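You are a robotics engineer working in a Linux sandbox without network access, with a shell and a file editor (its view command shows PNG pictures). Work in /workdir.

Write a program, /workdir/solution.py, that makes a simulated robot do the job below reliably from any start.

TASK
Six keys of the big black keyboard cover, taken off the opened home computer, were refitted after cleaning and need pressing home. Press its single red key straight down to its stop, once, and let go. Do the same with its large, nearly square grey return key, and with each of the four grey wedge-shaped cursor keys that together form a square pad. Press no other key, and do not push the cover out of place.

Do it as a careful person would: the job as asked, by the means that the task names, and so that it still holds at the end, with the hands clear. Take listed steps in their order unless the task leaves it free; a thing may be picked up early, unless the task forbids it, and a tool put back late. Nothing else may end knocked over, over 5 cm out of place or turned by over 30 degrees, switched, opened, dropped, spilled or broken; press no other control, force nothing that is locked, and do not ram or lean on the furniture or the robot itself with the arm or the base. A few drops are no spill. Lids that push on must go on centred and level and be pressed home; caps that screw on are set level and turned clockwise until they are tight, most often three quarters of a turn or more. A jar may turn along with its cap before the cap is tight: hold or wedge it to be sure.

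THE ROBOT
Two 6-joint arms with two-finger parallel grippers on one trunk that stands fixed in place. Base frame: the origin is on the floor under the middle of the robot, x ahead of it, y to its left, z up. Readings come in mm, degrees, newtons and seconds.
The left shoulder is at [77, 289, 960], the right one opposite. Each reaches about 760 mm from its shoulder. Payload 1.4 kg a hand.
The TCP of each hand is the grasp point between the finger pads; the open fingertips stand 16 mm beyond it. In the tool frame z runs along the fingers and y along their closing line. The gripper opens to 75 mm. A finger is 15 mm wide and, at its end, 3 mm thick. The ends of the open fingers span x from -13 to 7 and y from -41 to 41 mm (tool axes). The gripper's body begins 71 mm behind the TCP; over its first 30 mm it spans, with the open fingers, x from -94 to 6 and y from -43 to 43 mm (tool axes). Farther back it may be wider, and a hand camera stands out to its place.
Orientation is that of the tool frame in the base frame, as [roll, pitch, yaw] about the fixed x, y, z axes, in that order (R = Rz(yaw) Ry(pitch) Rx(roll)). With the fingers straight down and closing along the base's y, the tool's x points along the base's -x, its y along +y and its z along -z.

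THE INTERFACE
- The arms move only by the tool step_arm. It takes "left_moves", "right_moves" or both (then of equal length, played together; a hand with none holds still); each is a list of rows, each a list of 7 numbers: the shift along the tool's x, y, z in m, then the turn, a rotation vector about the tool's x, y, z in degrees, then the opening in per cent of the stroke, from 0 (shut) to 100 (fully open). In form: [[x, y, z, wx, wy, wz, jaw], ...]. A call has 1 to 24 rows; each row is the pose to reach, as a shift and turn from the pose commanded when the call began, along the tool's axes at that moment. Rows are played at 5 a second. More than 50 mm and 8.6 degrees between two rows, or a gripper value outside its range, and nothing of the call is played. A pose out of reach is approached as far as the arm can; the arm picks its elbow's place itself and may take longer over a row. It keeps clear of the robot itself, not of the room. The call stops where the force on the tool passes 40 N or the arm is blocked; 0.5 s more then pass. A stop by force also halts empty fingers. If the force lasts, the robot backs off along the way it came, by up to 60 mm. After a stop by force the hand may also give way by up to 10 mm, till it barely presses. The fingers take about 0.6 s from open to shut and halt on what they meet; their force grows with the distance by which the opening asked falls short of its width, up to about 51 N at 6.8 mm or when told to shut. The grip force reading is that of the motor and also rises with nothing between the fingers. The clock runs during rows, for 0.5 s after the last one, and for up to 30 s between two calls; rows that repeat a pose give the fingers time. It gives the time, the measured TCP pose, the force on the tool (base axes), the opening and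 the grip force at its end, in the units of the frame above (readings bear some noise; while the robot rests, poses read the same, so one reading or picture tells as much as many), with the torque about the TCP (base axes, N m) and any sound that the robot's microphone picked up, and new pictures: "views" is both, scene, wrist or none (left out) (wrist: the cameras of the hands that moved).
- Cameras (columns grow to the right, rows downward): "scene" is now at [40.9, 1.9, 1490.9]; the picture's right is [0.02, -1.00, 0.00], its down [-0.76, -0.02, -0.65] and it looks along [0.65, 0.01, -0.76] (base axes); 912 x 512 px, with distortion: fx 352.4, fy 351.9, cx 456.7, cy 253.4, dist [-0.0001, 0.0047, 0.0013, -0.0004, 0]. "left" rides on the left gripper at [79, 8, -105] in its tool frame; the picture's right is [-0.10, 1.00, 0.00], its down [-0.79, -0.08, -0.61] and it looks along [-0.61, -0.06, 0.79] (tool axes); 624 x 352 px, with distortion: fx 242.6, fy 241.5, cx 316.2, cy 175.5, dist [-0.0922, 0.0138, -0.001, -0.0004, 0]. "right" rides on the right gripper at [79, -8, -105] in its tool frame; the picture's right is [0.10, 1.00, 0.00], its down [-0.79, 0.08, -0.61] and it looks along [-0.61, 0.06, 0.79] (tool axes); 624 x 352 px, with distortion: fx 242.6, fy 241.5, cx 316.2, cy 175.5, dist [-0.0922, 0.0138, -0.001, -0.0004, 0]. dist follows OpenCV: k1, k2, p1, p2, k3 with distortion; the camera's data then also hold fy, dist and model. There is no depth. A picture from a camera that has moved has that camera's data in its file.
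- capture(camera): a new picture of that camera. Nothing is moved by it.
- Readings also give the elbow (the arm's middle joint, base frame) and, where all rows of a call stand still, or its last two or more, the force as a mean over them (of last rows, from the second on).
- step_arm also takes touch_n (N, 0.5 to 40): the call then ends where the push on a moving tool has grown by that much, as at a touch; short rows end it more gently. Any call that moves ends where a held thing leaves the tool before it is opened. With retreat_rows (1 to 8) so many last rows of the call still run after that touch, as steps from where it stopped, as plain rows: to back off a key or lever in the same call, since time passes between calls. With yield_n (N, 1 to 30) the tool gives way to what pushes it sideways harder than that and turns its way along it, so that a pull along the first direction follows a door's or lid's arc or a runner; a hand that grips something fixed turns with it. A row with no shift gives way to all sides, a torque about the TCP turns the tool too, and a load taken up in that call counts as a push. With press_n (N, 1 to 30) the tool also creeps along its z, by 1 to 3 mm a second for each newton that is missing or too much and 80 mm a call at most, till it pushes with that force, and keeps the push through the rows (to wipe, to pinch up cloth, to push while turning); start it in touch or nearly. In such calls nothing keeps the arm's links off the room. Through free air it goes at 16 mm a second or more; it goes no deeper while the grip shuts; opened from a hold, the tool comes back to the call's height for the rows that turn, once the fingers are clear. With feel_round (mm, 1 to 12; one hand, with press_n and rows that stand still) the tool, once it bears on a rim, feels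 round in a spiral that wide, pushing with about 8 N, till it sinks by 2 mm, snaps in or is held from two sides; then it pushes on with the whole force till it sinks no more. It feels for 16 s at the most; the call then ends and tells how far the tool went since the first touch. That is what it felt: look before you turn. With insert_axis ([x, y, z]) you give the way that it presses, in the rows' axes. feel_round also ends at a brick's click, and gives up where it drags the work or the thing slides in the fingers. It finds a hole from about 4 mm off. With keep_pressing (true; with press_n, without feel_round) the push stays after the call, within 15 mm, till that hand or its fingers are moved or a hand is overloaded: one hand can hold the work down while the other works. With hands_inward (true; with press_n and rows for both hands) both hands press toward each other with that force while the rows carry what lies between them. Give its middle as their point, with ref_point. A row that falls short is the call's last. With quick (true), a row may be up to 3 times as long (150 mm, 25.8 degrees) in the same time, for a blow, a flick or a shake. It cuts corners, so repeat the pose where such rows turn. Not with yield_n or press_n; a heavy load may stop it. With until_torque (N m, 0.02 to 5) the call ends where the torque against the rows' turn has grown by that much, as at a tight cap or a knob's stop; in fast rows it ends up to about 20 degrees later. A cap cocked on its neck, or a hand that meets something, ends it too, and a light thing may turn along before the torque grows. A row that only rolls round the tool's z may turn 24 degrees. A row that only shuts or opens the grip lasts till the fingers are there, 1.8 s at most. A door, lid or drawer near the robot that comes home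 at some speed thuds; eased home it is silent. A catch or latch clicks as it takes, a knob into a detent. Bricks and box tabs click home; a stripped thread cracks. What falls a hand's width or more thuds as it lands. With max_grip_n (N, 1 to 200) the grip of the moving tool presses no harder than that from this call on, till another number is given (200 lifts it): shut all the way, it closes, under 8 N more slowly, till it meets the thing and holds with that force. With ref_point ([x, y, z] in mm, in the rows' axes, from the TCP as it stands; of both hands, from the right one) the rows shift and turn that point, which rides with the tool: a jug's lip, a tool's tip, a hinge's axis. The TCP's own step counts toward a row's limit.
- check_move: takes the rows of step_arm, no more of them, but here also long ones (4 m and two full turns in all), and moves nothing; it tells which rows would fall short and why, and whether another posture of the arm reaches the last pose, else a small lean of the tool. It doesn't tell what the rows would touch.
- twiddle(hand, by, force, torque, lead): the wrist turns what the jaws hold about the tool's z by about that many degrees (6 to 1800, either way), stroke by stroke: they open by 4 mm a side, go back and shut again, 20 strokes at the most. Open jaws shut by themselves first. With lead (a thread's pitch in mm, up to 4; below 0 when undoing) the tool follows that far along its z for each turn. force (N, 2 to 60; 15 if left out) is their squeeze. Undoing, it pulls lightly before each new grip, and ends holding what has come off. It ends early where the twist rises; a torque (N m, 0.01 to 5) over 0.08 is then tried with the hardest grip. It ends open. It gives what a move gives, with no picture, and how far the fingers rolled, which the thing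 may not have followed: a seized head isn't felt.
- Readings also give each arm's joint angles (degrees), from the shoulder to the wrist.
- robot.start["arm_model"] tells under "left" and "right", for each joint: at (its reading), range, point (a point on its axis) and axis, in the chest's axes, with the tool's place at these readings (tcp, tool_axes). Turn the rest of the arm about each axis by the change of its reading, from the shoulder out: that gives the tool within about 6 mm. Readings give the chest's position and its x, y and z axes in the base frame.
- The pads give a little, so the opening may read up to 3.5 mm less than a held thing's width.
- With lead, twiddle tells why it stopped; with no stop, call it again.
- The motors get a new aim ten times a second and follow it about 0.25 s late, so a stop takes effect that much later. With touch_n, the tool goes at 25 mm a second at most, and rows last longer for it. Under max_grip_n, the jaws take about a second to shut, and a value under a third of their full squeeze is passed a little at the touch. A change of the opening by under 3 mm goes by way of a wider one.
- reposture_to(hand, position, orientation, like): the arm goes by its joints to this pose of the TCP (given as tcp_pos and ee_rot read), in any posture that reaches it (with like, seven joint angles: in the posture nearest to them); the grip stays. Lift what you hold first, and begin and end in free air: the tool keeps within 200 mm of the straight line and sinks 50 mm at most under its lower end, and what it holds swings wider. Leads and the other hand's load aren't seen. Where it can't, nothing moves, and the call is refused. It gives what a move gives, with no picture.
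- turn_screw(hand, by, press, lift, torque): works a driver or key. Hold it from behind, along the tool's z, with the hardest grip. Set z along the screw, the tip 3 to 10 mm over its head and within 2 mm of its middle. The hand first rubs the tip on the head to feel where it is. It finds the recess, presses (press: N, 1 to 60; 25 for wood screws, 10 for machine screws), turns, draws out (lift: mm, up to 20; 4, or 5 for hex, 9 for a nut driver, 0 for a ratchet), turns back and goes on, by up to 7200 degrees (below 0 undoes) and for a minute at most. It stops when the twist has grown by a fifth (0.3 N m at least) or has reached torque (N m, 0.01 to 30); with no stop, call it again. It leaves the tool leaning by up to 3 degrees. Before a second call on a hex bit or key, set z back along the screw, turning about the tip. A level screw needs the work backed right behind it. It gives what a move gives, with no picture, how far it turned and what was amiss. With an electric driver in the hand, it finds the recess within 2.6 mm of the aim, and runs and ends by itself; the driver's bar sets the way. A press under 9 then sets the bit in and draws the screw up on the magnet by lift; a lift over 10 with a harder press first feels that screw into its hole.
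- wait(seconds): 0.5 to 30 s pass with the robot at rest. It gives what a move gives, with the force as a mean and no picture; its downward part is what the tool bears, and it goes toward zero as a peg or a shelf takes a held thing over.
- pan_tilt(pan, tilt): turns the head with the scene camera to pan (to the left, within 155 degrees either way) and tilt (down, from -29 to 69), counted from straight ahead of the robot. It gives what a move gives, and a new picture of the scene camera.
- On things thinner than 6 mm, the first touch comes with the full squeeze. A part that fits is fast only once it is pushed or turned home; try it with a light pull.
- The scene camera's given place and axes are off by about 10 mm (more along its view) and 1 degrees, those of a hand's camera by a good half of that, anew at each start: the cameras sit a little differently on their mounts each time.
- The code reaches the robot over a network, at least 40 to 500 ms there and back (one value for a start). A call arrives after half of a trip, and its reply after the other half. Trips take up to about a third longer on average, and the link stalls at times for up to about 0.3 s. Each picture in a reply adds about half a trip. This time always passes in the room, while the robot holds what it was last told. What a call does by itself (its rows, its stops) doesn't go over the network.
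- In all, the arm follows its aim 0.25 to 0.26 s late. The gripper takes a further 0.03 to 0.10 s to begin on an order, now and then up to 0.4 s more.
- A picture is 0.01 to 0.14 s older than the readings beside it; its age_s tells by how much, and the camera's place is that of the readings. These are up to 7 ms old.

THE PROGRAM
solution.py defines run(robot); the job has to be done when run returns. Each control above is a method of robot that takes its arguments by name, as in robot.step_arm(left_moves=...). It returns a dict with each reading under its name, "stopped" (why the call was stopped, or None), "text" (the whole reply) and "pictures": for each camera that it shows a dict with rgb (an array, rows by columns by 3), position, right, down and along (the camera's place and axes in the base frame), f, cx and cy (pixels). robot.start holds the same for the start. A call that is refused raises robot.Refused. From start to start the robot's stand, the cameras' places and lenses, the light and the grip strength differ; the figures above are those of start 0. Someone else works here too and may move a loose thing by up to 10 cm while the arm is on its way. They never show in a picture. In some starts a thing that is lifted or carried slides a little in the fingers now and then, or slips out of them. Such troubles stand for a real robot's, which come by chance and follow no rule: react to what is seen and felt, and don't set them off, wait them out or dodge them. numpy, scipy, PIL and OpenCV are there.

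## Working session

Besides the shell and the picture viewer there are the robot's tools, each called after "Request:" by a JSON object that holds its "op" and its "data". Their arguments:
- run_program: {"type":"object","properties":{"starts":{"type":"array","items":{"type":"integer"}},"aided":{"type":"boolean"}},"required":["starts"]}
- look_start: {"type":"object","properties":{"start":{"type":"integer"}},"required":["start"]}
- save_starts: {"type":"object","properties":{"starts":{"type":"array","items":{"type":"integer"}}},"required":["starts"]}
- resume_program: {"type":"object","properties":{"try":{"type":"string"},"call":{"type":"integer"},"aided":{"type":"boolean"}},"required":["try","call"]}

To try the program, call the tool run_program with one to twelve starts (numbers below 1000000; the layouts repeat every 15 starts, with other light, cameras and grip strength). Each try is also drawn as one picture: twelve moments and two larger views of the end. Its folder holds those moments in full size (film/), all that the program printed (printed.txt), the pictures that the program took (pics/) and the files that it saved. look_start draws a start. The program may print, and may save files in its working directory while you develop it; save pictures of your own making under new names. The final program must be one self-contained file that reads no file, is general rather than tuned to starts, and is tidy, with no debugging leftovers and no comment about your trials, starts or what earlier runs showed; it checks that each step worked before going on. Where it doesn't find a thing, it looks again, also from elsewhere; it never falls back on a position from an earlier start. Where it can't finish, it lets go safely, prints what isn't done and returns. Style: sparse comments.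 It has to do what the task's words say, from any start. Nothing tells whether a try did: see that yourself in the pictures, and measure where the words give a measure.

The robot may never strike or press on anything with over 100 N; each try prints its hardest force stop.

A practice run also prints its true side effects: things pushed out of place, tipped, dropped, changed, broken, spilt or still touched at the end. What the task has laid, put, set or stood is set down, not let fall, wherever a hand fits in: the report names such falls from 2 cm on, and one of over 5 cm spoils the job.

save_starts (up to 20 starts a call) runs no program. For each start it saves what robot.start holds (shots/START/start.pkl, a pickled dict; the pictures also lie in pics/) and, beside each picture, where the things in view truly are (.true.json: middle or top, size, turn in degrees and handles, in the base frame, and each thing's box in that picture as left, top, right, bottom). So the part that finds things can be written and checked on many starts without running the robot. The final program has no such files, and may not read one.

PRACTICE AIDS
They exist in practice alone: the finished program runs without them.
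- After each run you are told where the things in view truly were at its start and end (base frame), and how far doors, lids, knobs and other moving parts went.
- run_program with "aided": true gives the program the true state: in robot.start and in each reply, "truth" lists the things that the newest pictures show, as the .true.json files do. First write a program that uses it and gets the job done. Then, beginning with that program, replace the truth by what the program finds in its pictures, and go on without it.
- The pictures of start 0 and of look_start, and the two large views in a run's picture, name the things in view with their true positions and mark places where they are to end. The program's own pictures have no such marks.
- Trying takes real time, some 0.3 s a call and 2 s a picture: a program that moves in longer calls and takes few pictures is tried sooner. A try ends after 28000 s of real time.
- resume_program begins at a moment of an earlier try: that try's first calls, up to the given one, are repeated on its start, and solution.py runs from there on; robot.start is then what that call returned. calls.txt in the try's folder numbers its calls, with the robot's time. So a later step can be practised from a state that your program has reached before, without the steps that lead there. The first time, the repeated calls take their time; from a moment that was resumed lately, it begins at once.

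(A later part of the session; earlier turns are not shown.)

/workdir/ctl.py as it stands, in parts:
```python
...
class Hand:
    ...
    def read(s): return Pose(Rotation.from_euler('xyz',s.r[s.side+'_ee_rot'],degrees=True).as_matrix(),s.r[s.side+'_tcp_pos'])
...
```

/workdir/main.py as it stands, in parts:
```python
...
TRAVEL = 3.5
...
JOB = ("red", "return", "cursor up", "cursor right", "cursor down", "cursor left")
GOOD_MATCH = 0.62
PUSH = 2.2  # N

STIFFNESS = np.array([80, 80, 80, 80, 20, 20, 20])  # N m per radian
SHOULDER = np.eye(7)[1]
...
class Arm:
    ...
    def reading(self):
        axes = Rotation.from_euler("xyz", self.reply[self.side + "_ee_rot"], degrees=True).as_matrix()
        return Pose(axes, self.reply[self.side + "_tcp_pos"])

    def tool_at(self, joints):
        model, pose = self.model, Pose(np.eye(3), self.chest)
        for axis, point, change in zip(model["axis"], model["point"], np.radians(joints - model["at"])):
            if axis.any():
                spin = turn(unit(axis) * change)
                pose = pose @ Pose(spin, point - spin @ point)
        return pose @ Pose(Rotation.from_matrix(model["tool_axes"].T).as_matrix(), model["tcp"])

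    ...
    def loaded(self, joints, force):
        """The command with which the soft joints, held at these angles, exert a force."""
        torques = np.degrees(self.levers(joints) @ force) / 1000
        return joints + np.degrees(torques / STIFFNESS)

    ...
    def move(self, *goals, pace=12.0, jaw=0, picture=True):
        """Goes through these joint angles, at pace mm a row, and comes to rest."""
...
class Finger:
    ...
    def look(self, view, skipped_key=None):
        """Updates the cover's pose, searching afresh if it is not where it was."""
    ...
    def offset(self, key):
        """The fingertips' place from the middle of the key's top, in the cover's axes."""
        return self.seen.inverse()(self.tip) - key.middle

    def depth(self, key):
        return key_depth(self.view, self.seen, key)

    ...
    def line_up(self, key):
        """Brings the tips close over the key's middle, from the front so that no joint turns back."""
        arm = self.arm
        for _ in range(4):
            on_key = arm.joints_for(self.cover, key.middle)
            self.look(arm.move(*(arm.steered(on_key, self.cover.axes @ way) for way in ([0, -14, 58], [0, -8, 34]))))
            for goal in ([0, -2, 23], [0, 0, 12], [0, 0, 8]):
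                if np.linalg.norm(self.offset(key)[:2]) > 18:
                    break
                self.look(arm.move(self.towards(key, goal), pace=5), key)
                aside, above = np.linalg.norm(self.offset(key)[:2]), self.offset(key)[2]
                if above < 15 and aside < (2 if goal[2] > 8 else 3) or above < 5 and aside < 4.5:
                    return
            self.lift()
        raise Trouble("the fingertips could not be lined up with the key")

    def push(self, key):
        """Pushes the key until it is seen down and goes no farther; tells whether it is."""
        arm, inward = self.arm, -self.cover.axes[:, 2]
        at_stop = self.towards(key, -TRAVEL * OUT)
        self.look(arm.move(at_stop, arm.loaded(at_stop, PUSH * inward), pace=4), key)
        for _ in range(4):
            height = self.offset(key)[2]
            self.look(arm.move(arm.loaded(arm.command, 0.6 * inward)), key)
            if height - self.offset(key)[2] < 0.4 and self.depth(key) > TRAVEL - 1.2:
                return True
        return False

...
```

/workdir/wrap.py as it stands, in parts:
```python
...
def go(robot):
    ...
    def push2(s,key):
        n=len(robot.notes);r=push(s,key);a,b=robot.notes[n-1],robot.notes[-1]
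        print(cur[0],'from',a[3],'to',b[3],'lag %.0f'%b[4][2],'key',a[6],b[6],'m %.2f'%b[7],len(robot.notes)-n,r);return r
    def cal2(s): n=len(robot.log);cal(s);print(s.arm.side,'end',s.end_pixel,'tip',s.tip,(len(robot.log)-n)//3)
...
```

```bash
cd /workdir && cp main.py main_v2.py && for s in 0 1 2; do cut -c1-190 runs/011_start$s/trace.txt; echo; done
```

```text
8 red r tip [-30.6 -76.6 125.1] lag [1.6 1.7 9. ] F [-0.6 -2.4  1.5] [58.  34.4 68.1 80.7] e [-0.2 -1.1  0.4 -0.2 -0.2] key -2.00 m 0.90 [667.   -3.4 808.5] 
9 red r tip [  4.9 -10.   39.9] lag [1.4 0.4 5.8] F [-1.7 -4.2  1.8] [ 69.3  33.8  46.1 104.9] e [-0.1 -0.5 -0.2  0.6  0.2] key 1.00 m 0.84 [667.9  -0.5 809.5] 
10 red r tip [ 0.3 -0.9 21.5] lag [1.7 1.3 5.5] F [0.6 1.1 0.7] [ 71.5  34.4  41.2 105.1] e [ 0.  -0.8  0.4 -0.1  0.4] key 2.25 m 0.84 [667.9  -0.6 810.4] 
11 red r tip [ 0.4  0.7 11.4] lag [1.3 2.3 5.4] F [-3.4 -6.6  2.6] [ 73.1  33.6  40.  105. ] e [ 0.  -0.4 -0.4  0.3  0.3] key 1.75 m 0.84 [667.4   0.1 811.1] 
12 red r tip [ 1.3  0.9 -0.8] lag [ 4.7 12.5 21.4] F [3.7 6.4 2.6] [ 74.3  34.7  37.2 105. ] e [-0.1 -1.9  0.2 -1.2 -0.3] key 3.75 m 0.82 [666.4   0.8 809.8] 
13 red r tip [ 1.3  0.9 -0.8] lag [ 5.7 14.9 24.9] F [-0.2 -0.1  4.8] [ 74.3  34.7  37.2 105. ] e [-0.1 -2.1  0.  -1.4 -0.5] key 3.75 m 0.82 [666.4   0.8 809.6] 
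14 red r tip [ 2.9  7.1 26.6] lag [-0.4 -3.9 -9.6] F [ 1.3  3.  -1.6] [ 71.4  34.4  39.  104.9] e [-0.1  1.  -0.3  0.4 -0.1] key 1.25 m 0.83 [668.   -0.1 811.4] 
15 return r tip [-0.   0.2 45.2] lag [0.5 3.5 8.6] F [-0.4  0.4  1.6] [67.2 33.3 58.3 84.7] e [ 0.2 -0.6 -0.7  0.6  0.5] key 0.25 m 0.84 [666.7  -3.2 808.3] 
16 return r tip [-0.1 -5.6 19.4] lag [-0.9  0.   5.2] F [-4.8 -8.7  2.1] [69.2 34.9 55.8 84.7] e [ 0.1 -1.1  0.9  0.1  0.5] key 0.25 m 0.78 [665.8  -2.5 808.7] 
17 return r tip [ 1.9  3.4 14.7] lag [1.  3.2 7.7] F [-0.3  0.5  1.5] [70.4 34.1 53.5 84.7] e [ 0.  -0.9  0.1  0.1  0.2] key 0.25 m 0.77 [665.5  -2.5 808.7] 
18 return r tip [ 0.6 -0.6  7.8] lag [0.8 2.9 7.5] F [-0.5  0.   1.4] [70.5 35.5 52.6 84.7] e [ 0.  -1.6  1.5 -0.9  0.3] key 0.50 m 0.76 [665.3  -1.8 808.8] 
19 return r tip [ 0.5 -0.8 -1.6] lag [ 2.2  9.5 18.9] F [3.1 4.9 3.9] [72.1 34.7 52.  84.7] e [ 0.  -2.1  0.3 -0.1 -0.7] key 3.50 m 0.76 [664.2   0.  807.8] 
20 return r tip [ 0.5 -0.8 -1.7] lag [ 2.8 11.4 21.7] F [1.  1.4 4.8] [72.7 33.5 52.8 84.6] e [-0.  -1.8 -1.1  0.6 -0.8] key 3.50 m 0.76 [663.8   0.1 807.7] 
21 return r tip [ 4.5  7.8 20.6] lag [ -2.2  -5.1 -11.6] F [ 2.1  3.3 -2.5] [69.6 34.6 52.3 84.4] e [-0.1  1.1  0.   0.1 -0.3] key 0.25 m 0.79 [665.4  -0.4 810. ] 
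22 cursor up r tip [-2.2 -5.6 44.5] lag [-0.1  1.3  6.7] F [-4.  -6.1  2. ] [ 69.5  33.4  48.2 100.6] e [ 0.1 -0.5 -0.6  0.9  0.1] key 0.00 m 0.83 [668.5  -3.  806.2] 
23 cursor up r tip [ 2.  -1.6 21.2] lag [0.3 2.3 5.4] F [0.9 1.9 0.4] [ 72.4  33.3  43.9 100.6] e [ 0.1 -0.2 -0.7  0.6  0. ] key -0.25 m 0.82 [667.9  -1.8 806.6] 
24 cursor up r tip [ 1.  -2.2  9.3] lag [0.2 0.3 2.8] F [-0.2  0.   0.5] [ 73.   35.   41.4 100.8] e [ 0.1 -0.8  1.  -0.4  0.5] key -0.25 m 0.80 [667.2  -0.8 806.8] 
25 cursor up r tip [-0.2  0.8 10.5] lag [0.3 1.1 5.3] F [-2.  -3.6  1.7] [ 73.3  34.5  41.2 100.6] e [ 0.1 -0.8  0.5  0.1  0.3] key -0.25 m 0.80 [667.5  -1.1 806.6] 
26 cursor up r tip [ 1.6  1.9 -1.5] lag [ 4.6 11.9 20.2] F [-3.4 -5.4  5.1] [ 75.   34.2  39.2 100.6] e [ 0.  -1.7 -0.3 -0.7 -0.3] key 3.25 m 0.79 [666.3  -0.2 805.9] 
27 cursor up r tip [ 1.7  1.9 -1.6] lag [ 5.6 14.3 23.5] F [1.8 3.2 3.8] [ 75.   34.3  39.  100.6] e [-0.1 -1.9 -0.4 -1.  -0.9] key 3.00 m 0.79 [666.7  -0.2 805.5] 
28 cursor up r tip [ 4.   6.8 24. ] lag [ -1.8  -5.9 -11.9] F [ 1.9  2.8 -2.3] [ 71.6  35.5  39.8 100.6] e [-0.1  0.7  0.8 -0.2 -0.1] key -0.25 m 0.83 [667.9  -0.7 807.2] 
29 cursor right r tip [-0.1 -3.  41.2] lag [0.2 2.3 4.5] F [-4.  -5.1  1.6] [69.3 34.7 47.8 97.3] e [ 0.1 -0.8  0.7 -0.5  0.3] key 0.00 m 0.89 [668.2  -3.2 805.1] 
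30 cursor right r tip [-0.  -3.7 22.6] lag [-0.9  0.8  3.9] F [-6.4 -8.8  2.9] [71.8 33.9 46.3 97.1] e [ 0.1 -0.4 -0.1  0.6  0.1] key 0.25 m 0.87 [667.5  -2.6 804.5] 
31 cursor right r tip [ 2.2 -0.3 10.9] lag [0.2 0.9 3.2] F [1.9 2.7 0. ] [73.  34.5 43.2 97.2] e [ 0.1 -0.7  0.5 -0.1  0.4] key 0.25 m 0.86 [666.9  -1.3 804.5] 
32 cursor right r tip [-0.   0.7 11.6] lag [0.7 1.3 6.6] F [-4.2 -5.7  2.5] [73.1 34.5 43.1 97.2] e [ 0.  -0.9  0.5  0.1  0. ] key 0.00 m 0.86 [667.2  -2.  804.2] 
33 cursor right r tip [ 1.5  0.7 -1.6] lag [ 5.1 10.6 20.5] F [4.6 6.5 2.9] [74.7 34.9 40.7 97.1] e [-0.1 -2.   0.4 -0.9 -0.7] key 3.25 m 0.83 [666.5  -0.7 803.2] 
34 cursor right r tip [ 1.5  0.7 -1.6] lag [ 5.2 13.4 23.9] F [-0.2 -0.1  4.5] [75.5 33.  42.1 97. ] e [-0.  -1.5 -1.7  0.4 -0.8] key 3.25 m 0.83 [666.1   0.3 803.3] 
35 cursor right r tip [ 5.5  7.3 22.6] lag [ -1.6  -4.6 -11.2] F [ 3.1  4.1 -3. ] [72.2 34.2 42.1 97.1] e [-0.1  1.2 -0.5  0.4 -0.2] key 0.00 m 0.87 [667.6  -0.7 805.7] 
36 cursor down r tip [ 6.2 -5.4 44.3] lag [3.3 0.9 8.2] F [1.5 1.8 1.5] [68.4 34.2 53.7 86.2] e [-0.1 -0.9  0.2  0.2  0.4] key 0.00 m 0.87 [665.3  -0.3 803.3] 
37 cursor down r tip [-0.6 -2.7 19.9] lag [2.4 0.4 5.8] F [-5.7 -8.5  2.3] [71.2 34.3 51.  86. ] e [-0.1 -0.8  0.3  0.2  0.4] key -0.25 m 0.85 [665.2   0.  804.3] 
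38 cursor down r tip [ 0.6  0.6 14.1] lag [2.6 0.8 7.7] F [-3.1 -4.7  1.9] [71.7 35.  48.8 85.9] e [-0.1 -1.3  1.  -0.3  0.5] key 0.00 m 0.85 [665.1   0.2 804.4] 
39 cursor down r tip [ 0.5 -0.1 -1.7] lag [ 4.9  8.5 20. ] F [-4.9 -8.2  6.1] [74.1 34.  47.6 85.8] e [-0.2 -1.8 -0.5  0.4 -0.5] key 3.00 m 0.84 [664.1   1.7 803.6] 
40 cursor down r tip [ 0.5 -0.1 -1.7] lag [ 6.  10.4 22.9] F [-0.5 -2.2  5. ] [74.  34.5 47.1 85.8] e [-0.3 -2.2 -0.1 -0.2 -0.8] key 2.75 m 0.84 [664.    1.5 803.3] 
41 cursor down r tip [ 4.2 11.  25.8] lag [-0.5 -3.2 -6.7] F [ 3.6  3.9 -1.5] [70.7 35.  47.1 85.8] e [-0.1  0.5  0.4 -0.2  0.1] key 0.25 m 0.86 [665.8   0.3 804.9] 
42 cursor left r tip [ 3.2 -6.9 42.3] lag [2.8 0.8 8.4] F [-4.4 -7.9  2.8] [68.4 34.4 52.7 90.8] e [-0.1 -1.1  0.4  0.2  0.4] key 0.00 m 0.84 [666.2   0.1 806.3] 
43 cursor left r tip [ 0.4 -1.7 21.2] lag [2.6 1.1 6.8] F [-2.7 -4.5  2.3] [71.3 33.7 49.8 90.8] e [-0.1 -0.6 -0.3  0.5  0.3] key 0.00 m 0.78 [665.8   0.4 806.7] 
44 cursor left r tip [ 0.6 -0.3 10.9] lag [2.8 0.9 5.7] F [-1.3 -2.3  1.3] [72.4 33.9 47.9 90.8] e [-0.1 -0.7 -0.1  0.3  0.4] key -0.25 m 0.76 [665.4   1.1 807. ] 
45 cursor left r tip [ 0.8  2.  -1.5] lag [ 5.7 10.8 19.2] F [-2.  -3.6  4.1] [73.8 34.6 45.2 91. ] e [-0.2 -1.9  0.1 -0.8 -0.2] key 2.75 m 0.75 [665.    1.7 805.9] 
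46 cursor left r tip [ 0.8  2.  -1.5] lag [ 6.6 12.8 22.1] F [-3.  -5.3  5.2] [73.9 34.4 45.3 91. ] e [-0.2 -2.  -0.2 -0.8 -0.4] key 2.75 m 0.75 [665.1   1.6 805.6] 
47 cursor left r tip [ 2.   8.5 22.7] lag [ -1.1  -6.2 -11.9] F [ 2.2  3.5 -2.4] [70.4 36.  45.3 91. ] e [-0.2  0.5  1.4 -0.8 -0.2] key 0.00 m 0.78 [666.6   0.5 808.1] 

8 red r tip [-61.7 -48.4 113.1] lag [1.3 1.9 8.5] F [ 0.1 -1.1  0.8] [59.6 33.5 62.5 98. ] e [-0.1 -0.6 -0.5  0.5 -0.2] key -0.75 m 0.88 [617.4  80.8 816.9] 
9 red r tip [ 2.  -7.9 41.9] lag [-0.7  1.4  7. ] F [-1.5 -6.7  2.5] [ 69.1  33.7  43.7 104.8] e [ 0.1 -0.5 -0.3  0.6  0.2] key 1.25 m 0.83 [616.3  84.1 815.8] 
10 red r tip [ 1.3 -1.  24.5] lag [-0.8  1.6  8.3] F [-0.7 -2.6  1.6] [ 71.6  33.3  39.8 105.1] e [ 0.2 -0.6 -0.7  1.1  0.5] key 1.00 m 0.78 [615.1  84.7 815.3] 
11 red r tip [-0.1 -2.   1.7] lag [-0.1 -0.9 -1. ] F [-0.   1.6 -0.5] [ 74.   33.7  36.8 105.1] e [ 0.1  0.2 -0.3  0.2  0.4] key 1.00 m 0.78 [614.9  83.7 816.2] 
12 red r tip [ 0.9  1.6 -0.8] lag [ 0.4 10.  14.8] F [-1.3 -4.9  3.7] [ 74.9  33.2  35.6 105. ] e [ 0.  -0.6 -1.3 -0.1 -0.1] key 3.00 m 0.78 [613.8  84.4 814.6] 
13 red r tip [ 0.9  1.6 -1. ] lag [ 0.6 12.9 18.4] F [1.2 5.8 2.5] [ 75.   33.1  35.6 105. ] e [-0.  -0.7 -1.6 -0.3 -0.2] key 3.25 m 0.78 [614.   84.7 814.6] 
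14 red r tip [ 1.8 10.1 32.1] lag [ -0.3  -4.9 -11.5] F [ 1.2  3.  -2.5] [ 70.9  34.4  36.2 105. ] e [-0.   1.2 -0.3  0.3 -0.1] key 0.25 m 0.80 [614.6  86.1 816.1] 
15 return r tip [-8.2 -4.9 40.7] lag [0.3 3.6 8.8] F [0.2 1.6 1.4] [67.1 34.1 58.3 93.8] e [ 0.1 -1.   0.1 -0.1  0.6] key 0.00 m 0.83 [620.3  79.1 817.5] 
16 return r tip [-2.1 -3.6 17.9] lag [-1.9  2.2  4.1] F [-0.3  1.2 -0. ] [70.  33.2 55.9 93.7] e [ 0.1 -0.  -0.8  0.5 -0.3] key 0.00 m 0.78 [620.1  79.1 818.2] 
17 return r tip [ 0.4 -2.1  7.9] lag [-1.5 -0.2  0.1] F [-0.4 -0.7  0.2] [71.  33.6 54.  93.7] e [ 0.1  0.3 -0.4  0.3 -0.3] key 0.25 m 0.76 [619.9  79.  818.4] 
18 return r tip [ 1.1  0.4 10.7] lag [-1.3  0.2  2.3] F [-1.9 -6.6  1.4] [70.9 33.1 54.  93.7] e [ 0.1  0.1 -0.9  0.8 -0. ] key 0.25 m 0.77 [619.4  79.7 818.2] 
19 return r tip [ 2.1  2.6 -1.9] lag [-0.  10.  14.1] F [0.2 1.1 3.2] [71.9 34.3 51.  93.7] e [ 0.1 -1.4 -0.1 -0.6 -0. ] key 3.50 m 0.76 [618.3  80.5 817.1] 
20 return r tip [ 2.2  2.6 -1.9] lag [ 0.3 12.1 16.7] F [1.2 6.8 2.1] [72.5 33.1 51.8 93.7] e [ 0.1 -1.  -1.5  0.1 -0.2] key 3.50 m 0.76 [618.5  80.6 817. ] 
21 return r tip [ 3.3 11.3 25.7] lag [ -0.9  -6.4 -12. ] F [-0.1 -1.8 -2. ] [69.  34.  52.3 93.7] e [-0.   1.5 -0.6  0.6 -0.2] key 0.25 m 0.80 [619.4  81.1 818.6] 
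22 cursor up r tip [  0.2 -10.1  39.4] lag [-0.7  1.2  4.1] F [ -3.7 -11.9   2.6] [ 69.7  32.6  50.1 102.2] e [ 0.2  0.2 -1.4  1.2  0.4] key -0.25 m 0.84 [621.   84.  817.1] 
23 cursor up r tip [ 1.1 -0.3 24.9] lag [-0.3  2.2  5.6] F [-2.2 -7.3  2.5] [ 71.4  33.4  44.9 102.3] e [ 0.1 -0.3 -0.6  0.5  0.2] key 0.00 m 0.82 [620.2  84.2 816.7] 
24 cursor up r tip [ 0.9  0.4 12.7] lag [0.3 2.2 6.5] F [-2.5 -5.3  2.2] [ 73.2  32.8  43.6 102.3] e [ 0.1 -0.1 -1.2  1.1  0.3] key 0.25 m 0.81 [619.7  84.3 816.7] 
25 cursor up r tip [ 2.4  3.3 -1.8] lag [ 2.1 13.9 19.9] F [1.2 4.4 2.7] [ 74.7  33.8  39.8 102.4] e [ 0.  -1.5 -0.7 -0.9 -0.2] key 3.00 m 0.77 [617.9  85.6 815.1] 
26 cursor up r tip [ 2.4  3.3 -1.7] lag [ 2.8 16.4 23.4] F [-1.2 -3.6  5. ] [ 74.8  33.7  39.8 102.4] e [-0.1 -1.6 -0.9 -1.  -0.4] key 3.00 m 0.77 [618.   85.5 815.2] 
27 cursor up r tip [ 3.4 10.2 25. ] lag [-0.  -3.9 -9.5] F [ 1.5  5.4 -2.3] [ 71.5  34.3  40.8 102.4] e [-0.1  1.1 -0.3 -0.  -0.2] key 0.00 m 0.83 [619.1  86.4 817.6] 
28 cursor right r tip [-4.4 -6.1 39.5] lag [0.  3.5 6.4] F [-1.4 -2.5  1.4] [69.6 32.5 52.  97.3] e [ 0.1  0.1 -1.5  0.9  0.1] key 0.00 m 0.86 [623.4  83.8 816.7] 
29 cursor right r tip [-0.9 -2.3 23.6] lag [-1.6  2.9  6.4] F [-2.7 -7.6  2.2] [71.5 32.6 48.8 97.3] e [ 0.2 -0.  -1.4  1.1 -0.3] key 0.00 m 0.83 [622.7  84.3 816. ] 
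30 cursor right r tip [ 1.4 -0.3 11.6] lag [-0.2  2.4  6.4] F [1.1 2.7 0.8] [72.5 33.5 46.  97.3] e [ 0.1 -0.5 -0.5  0.6 -0. ] key 0.00 m 0.81 [622.4  84.  816.5] 
31 cursor right r tip [ 1.8  1.  -1.9] lag [ 2.  11.7 19.4] F [2.5 6.8 2.8] [74.5 33.1 43.9 97.1] e [-0.1 -1.2 -1.4  0.3 -0.4] key 3.25 m 0.80 [621.1  85.1 815.7] 
32 cursor right r tip [ 1.8  1.  -1.9] lag [ 2.5 13.6 22.3] F [-2.1 -5.3  5.3] [74.4 33.6 43.6 97.1] e [-0.1 -1.5 -1.  -0.1 -0.7] key 3.50 m 0.80 [620.9  85.1 814.8] 
33 cursor right r tip [ 4.5  9.4 23.8] lag [ -0.7  -4.6 -10.7] F [ 2.4  6.2 -3.1] [71.6 33.3 44.6 97.1] e [-0.1  1.7 -1.3  0.9 -0.2] key 0.00 m 0.83 [621.5  86.7 817.8] 
34 cursor down r tip [-2.  -4.9 41.8] lag [1.6 2.5 8.6] F [-1.6 -4.9  2.1] [67.9 34.4 56.  90.1] e [-0.  -1.   0.4 -0.   0.2] key -0.25 m 0.87 [622.9  83.6 816.6] 
35 cursor down r tip [ 0.9 -1.5 20.5] lag [2.4 2.6 6.3] F [ -3.6 -10.5   2.9] [70.9 33.1 53.4 90.1] e [-0.1 -0.2 -0.9  0.5  0.2] key -0.25 m 0.85 [622.5  83.4 816.9] 
36 cursor down r tip [ 0.  -1.1 12.4] lag [2.6 1.3 6.3] F [-2.3 -6.1  2.2] [71.9 33.1 52.3 90.1] e [-0.1 -0.3 -0.9  0.9  0.3] key -0.25 m 0.85 [622.4  83.2 816.8] 
37 cursor down r tip [ 1.2  1.  -1.9] lag [ 3.6  9.6 18.1] F [3.  7.5 2.6] [73.1 34.4 48.8 90. ] e [-0.2 -1.8 -0.  -0.3 -0.3] key 2.75 m 0.84 [621.3  84.5 816.2] 
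38 cursor down r tip [ 1.2  1.  -1.8] lag [ 4.  11.4 20.7] F [-1.3 -5.6  5. ] [73.2 34.2 49.  90. ] e [-0.3 -1.9 -0.4 -0.2 -0.4] key 2.75 m 0.84 [621.2  84.4 815.7] 
39 cursor down r tip [ 1.9 12.2 23.6] lag [-0.5 -4.8 -9.9] F [ 0.8  2.  -1.8] [70.1 34.7 49.  90. ] e [ 0.   1.   0.1 -0.2  0. ] key 0.00 m 0.85 [622.   84.8 818. ] 
40 cursor left r tip [ 1.6 -4.8 44. ] lag [1.4 2.  9.8] F [-1.3 -5.2  2.7] [67.9 34.1 53.7 96.6] e [-0.  -1.1  0.1  0.3  0.4] key 0.25 m 0.85 [620.6  84.2 817.3] 
41 cursor left r tip [ 0.7 -0.6 18.4] lag [1.8 2.5 5.4] F [ -3.5 -12.    2.9] [71.6 32.7 50.7 96.5] e [-0.   0.1 -1.3  0.7  0.5] key 0.00 m 0.78 [619.9  84.2 817.1] 
42 cursor left r tip [ 0.2 -0.6 12. ] lag [1.9 1.9 5.5] F [ -3.  -10.7   3.3] [72.1 33.2 49.6 96.6] e [ 0.1 -0.2 -0.8  0.7  0.7] key 0.00 m 0.77 [619.6  84.2 816.9] 
43 cursor left r tip [-1.   2.4 -1.7] lag [ 2.3 11.5 18.1] F [1.3 4.4 2.6] [73.9 33.2 47.  96.5] e [-0.1 -1.1 -1.3  0.1 -0.2] key 2.75 m 0.74 [619.3  83.7 816.1] 
44 cursor left r tip [-1.   2.5 -1.7] lag [ 2.4 13.8 20.9] F [-0.4 -2.2  4.2] [74.4 32.2 47.6 96.5] e [-0.1 -0.9 -2.4  0.7 -0.3] key 2.75 m 0.74 [619.2  83.9 815.9] 
45 cursor left r tip [ 0.2  9.7 21.6] lag [  0.1  -6.5 -13.2] F [ 0.3  0.8 -2.6] [71.2 33.4 47.9 96.5] e [-0.1  1.9 -1.2  1.  -0.1] key 0.00 m 0.78 [620.   84.4 818.2] 

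8 red r tip [-46.9 -60.3 125.4] lag [ 2.4 -0.6  5.4] F [-1.5 -7.4 -0.5] [57.  33.7 71.8 81.6] e [-0.4 -0.4 -0.3  0.4 -0.1] key -2.00 m 0.88 [613.   30.4 803.8] 
9 red r tip [ -6.7 -11.3  36.9] lag [-3.4 -1.9  2.6] F [-3.9 -8.7  1.2] [ 67.7  35.   52.3 101.3] e [ 0.3 -0.9  1.   0.3  0.3] key 1.00 m 0.85 [617.1  27.8 804.6] 
10 red r tip [-0.9 -0.6 21.3] lag [-3.3 -0.4  0.9] F [-1.  -1.7  0.2] [ 69.7  35.5  46.9 101.3] e [ 0.2 -0.8  1.5 -0.7 -0.2] key 1.25 m 0.85 [618.1  27.2 804.6] 
11 red r tip [ 0.1  0.5 17.5] lag [-3.1  0.3  6.3] F [-3.9 -9.4  2.1] [ 70.7  34.3  46.9 101.3] e [ 0.2 -0.9  0.3  0.6 -0.1] key 0.50 m 0.85 [618.1  27.4 804.5] 
12 red r tip [1.2 1.  6.7] lag [-1.9  1.5  5.1] F [-2.6 -5.5  2. ] [ 72.5  33.2  46.2 101.3] e [ 0.2 -0.2 -0.8  0.9  0.1] key 0.25 m 0.84 [618.5  27.2 804.7] 
13 red r tip [ 1.6  1.9 -1.6] lag [ 0.8 11.5 20. ] F [-2.6 -6.5  4.3] [ 73.3  33.9  44.3 101.3] e [ 0.1 -1.5 -0.6 -0.5  0. ] key 3.00 m 0.82 [618.   27.9 803.8] 
14 red r tip [ 1.6  1.9 -1.6] lag [ 0.9 13.8 23.3] F [-1.3 -1.8  4.1] [ 73.6  33.3  44.7 101.3] e [ 0.  -1.5 -1.4 -0.3 -0.2] key 3.00 m 0.82 [617.6  28.4 803.7] 
15 red r tip [ 2.5  7.8 25.3] lag [ -0.7  -5.1 -10.2] F [ 2.8  6.8 -2.2] [ 69.9  35.   45.  101.1] e [-0.1  0.8  0.3  0.  -0.2] key 1.00 m 0.84 [617.1  29.2 805.4] 
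16 return r tip [-0.7 -3.9 42.5] lag [-0.2  3.1  8.4] F [-0.1  1.4  1.5] [66.7 33.5 64.4 80.1] e [ 0.1 -0.7 -0.5  0.4  0.4] key 0.00 m 0.84 [618.5  26.9 806. ] 
17 return r tip [-1.8 -7.9 18. ] lag [-1.5 -1.4  3.5] F [-3.9 -9.7  1.5] [69.5 33.5 62.6 80.2] e [ 0.2 -0.2 -0.5  1.2  0.5] key 0.00 m 0.80 [619.6  27.1 806.7] 
18 return r tip [0.5 0.8 6.3] lag [ 0.  -0.7 -1.9] F [ 0.9  2.5 -0.9] [70.4 34.5 58.4 80.2] e [ 0.1 -0.1  0.5 -0.4  0.5] key 0.50 m 0.78 [620.   26.4 807.1] 
19 return r tip [0.  1.6 0.8] lag [ 1.1  6.3 11.9] F [-0.3  0.7  1.6] [70.5 35.7 56.8 80.2] e [ 0.  -1.9  1.3 -1.2  0.3] key 1.00 m 0.78 [619.7  26.3 806.4] 
20 return r tip [-0.4  0.6 -2.1] lag [ 1.1  7.1 11.4] F [-2.2 -4.8  2.3] [70.9 35.5 56.8 80.2] e [-0.  -1.8  1.  -1.2  0.1] key 3.50 m 0.79 [619.9  26.4 806.2] 
21 return r tip [-0.4  0.6 -2.2] lag [ 1.3  8.7 13.9] F [-0.7  0.1  3. ] [71.5 34.3 57.7 80.2] e [ 0.1 -1.4 -0.3 -0.3  0.1] key 3.50 m 0.79 [619.6  26.9 806.2] 
22 return r tip [ 2.3 14.5 32. ] lag [-0.3 -2.4 -7. ] F [ 0.8  0.8 -1.1] [68.5 32.8 59.1 79.9] e [-0.   1.6 -1.8  1.1 -0. ] key 0.25 m 0.83 [618.5  27.8 807. ] 
23 cursor up r tip [ 1.3 -4.3 44. ] lag [-1.3  2.9  9.3] F [-1.1 -0.7  1.5] [68.1 34.  53.6 91.8] e [ 0.2 -1.1 -0.   0.2  0.5] key -0.25 m 0.84 [617.2  28.1 806.8] 
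24 cursor up r tip [-1.5 -5.3 14.2] lag [-1.2  0.5  1.3] F [-1.7 -2.7  1.3] [71.3 34.5 50.3 91.8] e [ 0.1 -0.4  0.5 -0.2  0.3] key 0.50 m 0.79 [618.5  27.1 807.8] 
25 cursor up r tip [ 0.9  1.6 17.4] lag [-0.5  1.9  6.3] F [-0.4  1.3  1. ] [71.7 33.6 49.2 91.8] e [ 0.1 -0.4 -0.4  0.4  0.2] key 0.00 m 0.80 [618.   27.7 807.4] 
26 cursor up r tip [ 1.1  1.1 11.6] lag [-0.   3.3  9.8] F [-1.7 -3.   1.7] [72.5 33.2 49.  91.8] e [ 0.1 -0.7 -0.8  0.9  0.5] key 0.00 m 0.80 [618.   28.4 807.3] 
27 cursor up r tip [-0.4 -0.3 -2.3] lag [ 1.7 10.9 22.8] F [3.1 5.7 4.1] [73.8 34.  47.  91.7] e [ 0.  -2.  -0.5  0.1 -0.1] key 3.25 m 0.79 [617.7  28.5 806.7] 
28 cursor up r tip [-0.4 -0.3 -2.4] lag [ 2.3 13.1 25.9] F [1.7 3.9 5.3] [73.8 34.1 46.8 91.7] e [-0.1 -2.3 -0.5 -0.2 -0.5] key 3.00 m 0.79 [617.7  28.8 806.6] 
29 cursor up r tip [ 1.8  5.9 17.7] lag [ -0.4  -5.6 -13.2] F [-0.7 -2.  -1.8] [71.8 33.8 47.6 91.7] e [-0.1  1.7 -0.8  0.6 -0.3] key -0.25 m 0.82 [617.6  30.  808. ] 
30 cursor right r tip [-1.3 -2.8 43.2] lag [-1.8  3.5  8.4] F [-3.8 -5.8  1.9] [68.5 33.2 55.8 86.5] e [ 0.4 -0.6 -0.8  0.7  0.7] key 0.00 m 0.84 [618.2  27.9 807.7] 
31 cursor right r tip [ 0.6 -3.6 22.6] lag [-0.2  2.3  8.6] F [-0.3  0.2  1.5] [70.3 34.4 52.7 86.5] e [ 0.2 -1.2  0.4  0.1  0.7] key 0.00 m 0.81 [618.9  27.8 807.8] 
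32 cursor right r tip [-0.4 -1.8  7.7] lag [-0.1  1.   4.6] F [ -6.6 -10.8   2.2] [72.5 33.6 51.  86.3] e [ 0.2 -0.3 -0.4  0.5  0.6] key 0.00 m 0.81 [619.6  27.5 808.2] 
33 cursor right r tip [ 0.   0.9 -2.3] lag [ 1.9  9.4 16.9] F [1.8 3.3 3.5] [73.4 34.7 48.1 86.2] e [-0.  -1.7  0.2 -0.8 -0.3] key 3.25 m 0.80 [618.5  28.8 807.3] 
34 cursor right r tip [ 0.   1.  -2.3] lag [ 2.6 11.3 20. ] F [-0.4 -0.1  4.2] [73.8 33.7 48.8 86.2] e [-0.1 -1.5 -0.9 -0.2 -0.5] key 3.25 m 0.80 [618.6  28.6 807.4] 
35 cursor right r tip [ 3.4  9.5 25.6] lag [ -0.4  -4.7 -10.6] F [ 3.1  4.8 -2.1] [70.5 34.3 49.2 86.2] e [-0.1  1.2 -0.3  0.2 -0.1] key 0.00 m 0.82 [618.   29.7 808.7] 
36 cursor down r tip [ 5.  -6.6 40.6] lag [2.8 1.2 5. ] F [-4.6 -8.7  1.5] [68.1 33.4 61.2 78.4] e [-0.1 -0.3 -0.6  0.4  0.6] key -0.25 m 0.84 [617.9  30.6 808.5] 
37 cursor down r tip [-1.6 -2.2 24.3] lag [2.3 1.4 6.3] F [1.3 2.4 0.6] [70.4 32.8 59.2 78.2] e [-0.1 -0.2 -1.2  0.9  0.4] key 0.00 m 0.84 [618.5  30.  808.8] 
38 cursor down r tip [-0.   0.9 14.6] lag [2.5 2.2 8.6] F [0.5 0.9 1.4] [71.1 34.  56.4 78.3] e [-0.1 -0.9 -0.   0.1  0.6] key -0.25 m 0.84 [618.8  29.6 808.5] 
39 cursor down r tip [-1.5 -1.7 -1.9] lag [ 3.6  7.  19.8] F [3.4 5.5 4.6] [73.3 33.5 55.3 78. ] e [-0.3 -1.7 -0.9  0.9 -0.1] key 2.75 m 0.82 [619.2  29.6 808. ] 
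40 cursor down r tip [-1.5 -1.7 -1.9] lag [ 4.5  8.6 22.3] F [-1.8 -4.8  5.7] [72.9 34.5 54.6 78. ] e [-0.4 -2.3 -0.   0.2 -0.5] key 2.75 m 0.82 [619.3  29.5 807.6] 
41 cursor down r tip [-0.2  9.6 20.6] lag [ 0.2 -5.5 -9.8] F [ 2.4  2.5 -1.7] [70.6 33.8 55.1 78. ] e [-0.1  1.4 -0.7  0.7 -0.1] key 0.00 m 0.84 [618.8  30.2 809.3] 
42 cursor left r tip [ 4.4 -4.1 46.2] lag [1.7 2.4 9.3] F [ 0.1 -0.2  1.5] [67.4 33.6 59.3 84. ] e [-0.1 -0.8 -0.4  0.4  0.3] key 0.00 m 0.84 [616.9  30.4 807.5] 
43 cursor left r tip [-1.8 -2.4 22.5] lag [1.5 1.9 8.7] F [-1.3 -2.9  1.9] [70.1 34.1 56.3 84.1] e [-0.1 -0.9  0.1  0.1  0.3] key 0.00 m 0.79 [618.   29.5 807.6] 
44 cursor left r tip [-0.3 -1.5  7.2] lag [2.3 0.9 4.1] F [-0.7 -2.2  1.2] [72.  33.7 54.4 84.1] e [-0.1 -0.3 -0.3  0.2  0.4] key -0.25 m 0.77 [618.9  29.2 808. ] 
45 cursor left r tip [-0.5 -1.3 -2.1] lag [ 3.5  6.7 16. ] F [3.  5.4 3.4] [73.3 33.2 53.5 84. ] e [-0.2 -1.1 -1.2  0.8  0. ] key 2.50 m 0.75 [618.6  29.4 807.2] 
46 cursor left r tip [-0.5 -1.3 -2. ] lag [ 3.8  8.7 18.6] F [-2.3 -4.8  4.5] [73.5 33.  53.6 84. ] e [-0.2 -1.2 -1.6  0.8 -0. ] key 2.50 m 0.74 [618.7  29.6 807. ] 
47 cursor left r tip [ 1.5 10.5 24.3] lag [  1.8  -5.  -11.6] F [ 3.2  3.9 -2.7] [70.9 32.5 54.1 84. ] e [-0.2  2.2 -2.1  1.3 -0. ] key 0.00 m 0.80 [618.5  30.2 808.4] 
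```

```bash
cd /workdir && python - <<'E'
s=open('main.py').read()
s=s.replace('''PUSH = 2.2  # N
''','''PUSH = 2.2  # N
LOADED_LAG = 16  # joint friction alone holds the tool less far above its command
''')
s=s.replace('''            for goal in ([0, -2, 23], [0, 0, 12], [0, 0, 8]):
''','''            for goal in ([0, -2, 24], [0, 0, 14], [0, 0, 11]):
''')
s=s.replace('''                if above < 15 and aside < (2 if goal[2] > 8 else 3) or above < 5 and aside < 4.5:
''','''                if above < 17 and aside < (2 if goal[2] > 11 else 3) or above < 3 and aside < 5:
''')
s=s.replace('''        for _ in range(4):
            height = self.offset(key)[2]
            self.look(arm.move(arm.loaded(arm.command, 0.6 * inward)), key)
            if height - self.offset(key)[2] < 0.4 and self.depth(key) > TRAVEL - 1.2:
                return True
''','''        for _ in range(5):
            height = self.offset(key)[2]
            self.look(arm.move(arm.loaded(arm.command, 0.6 * inward)), key)
            lag = (arm.tool_at(arm.command).origin - arm.reading().origin) @ inward
            if height - self.offset(key)[2] < 0.4 and lag > LOADED_LAG and self.depth(key) > SEEN_DOWN:
                return True
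''')
s=s.replace("self.depth(key) > TRAVEL - 1.2","self.depth(key) > SEEN_DOWN")
s=s.replace('''GOOD_MATCH = 0.62
''','''GOOD_MATCH = 0.62
SEEN_DOWN = 2.2
''')
open('main.py','w').write(s)
w=open('wrap.py').read()
w=w.replace("print(cur[0],'from'","print(cur[0][-5:],'from'")
open('wrap.py','w').write(w)
E
```

```text
(no output)
```

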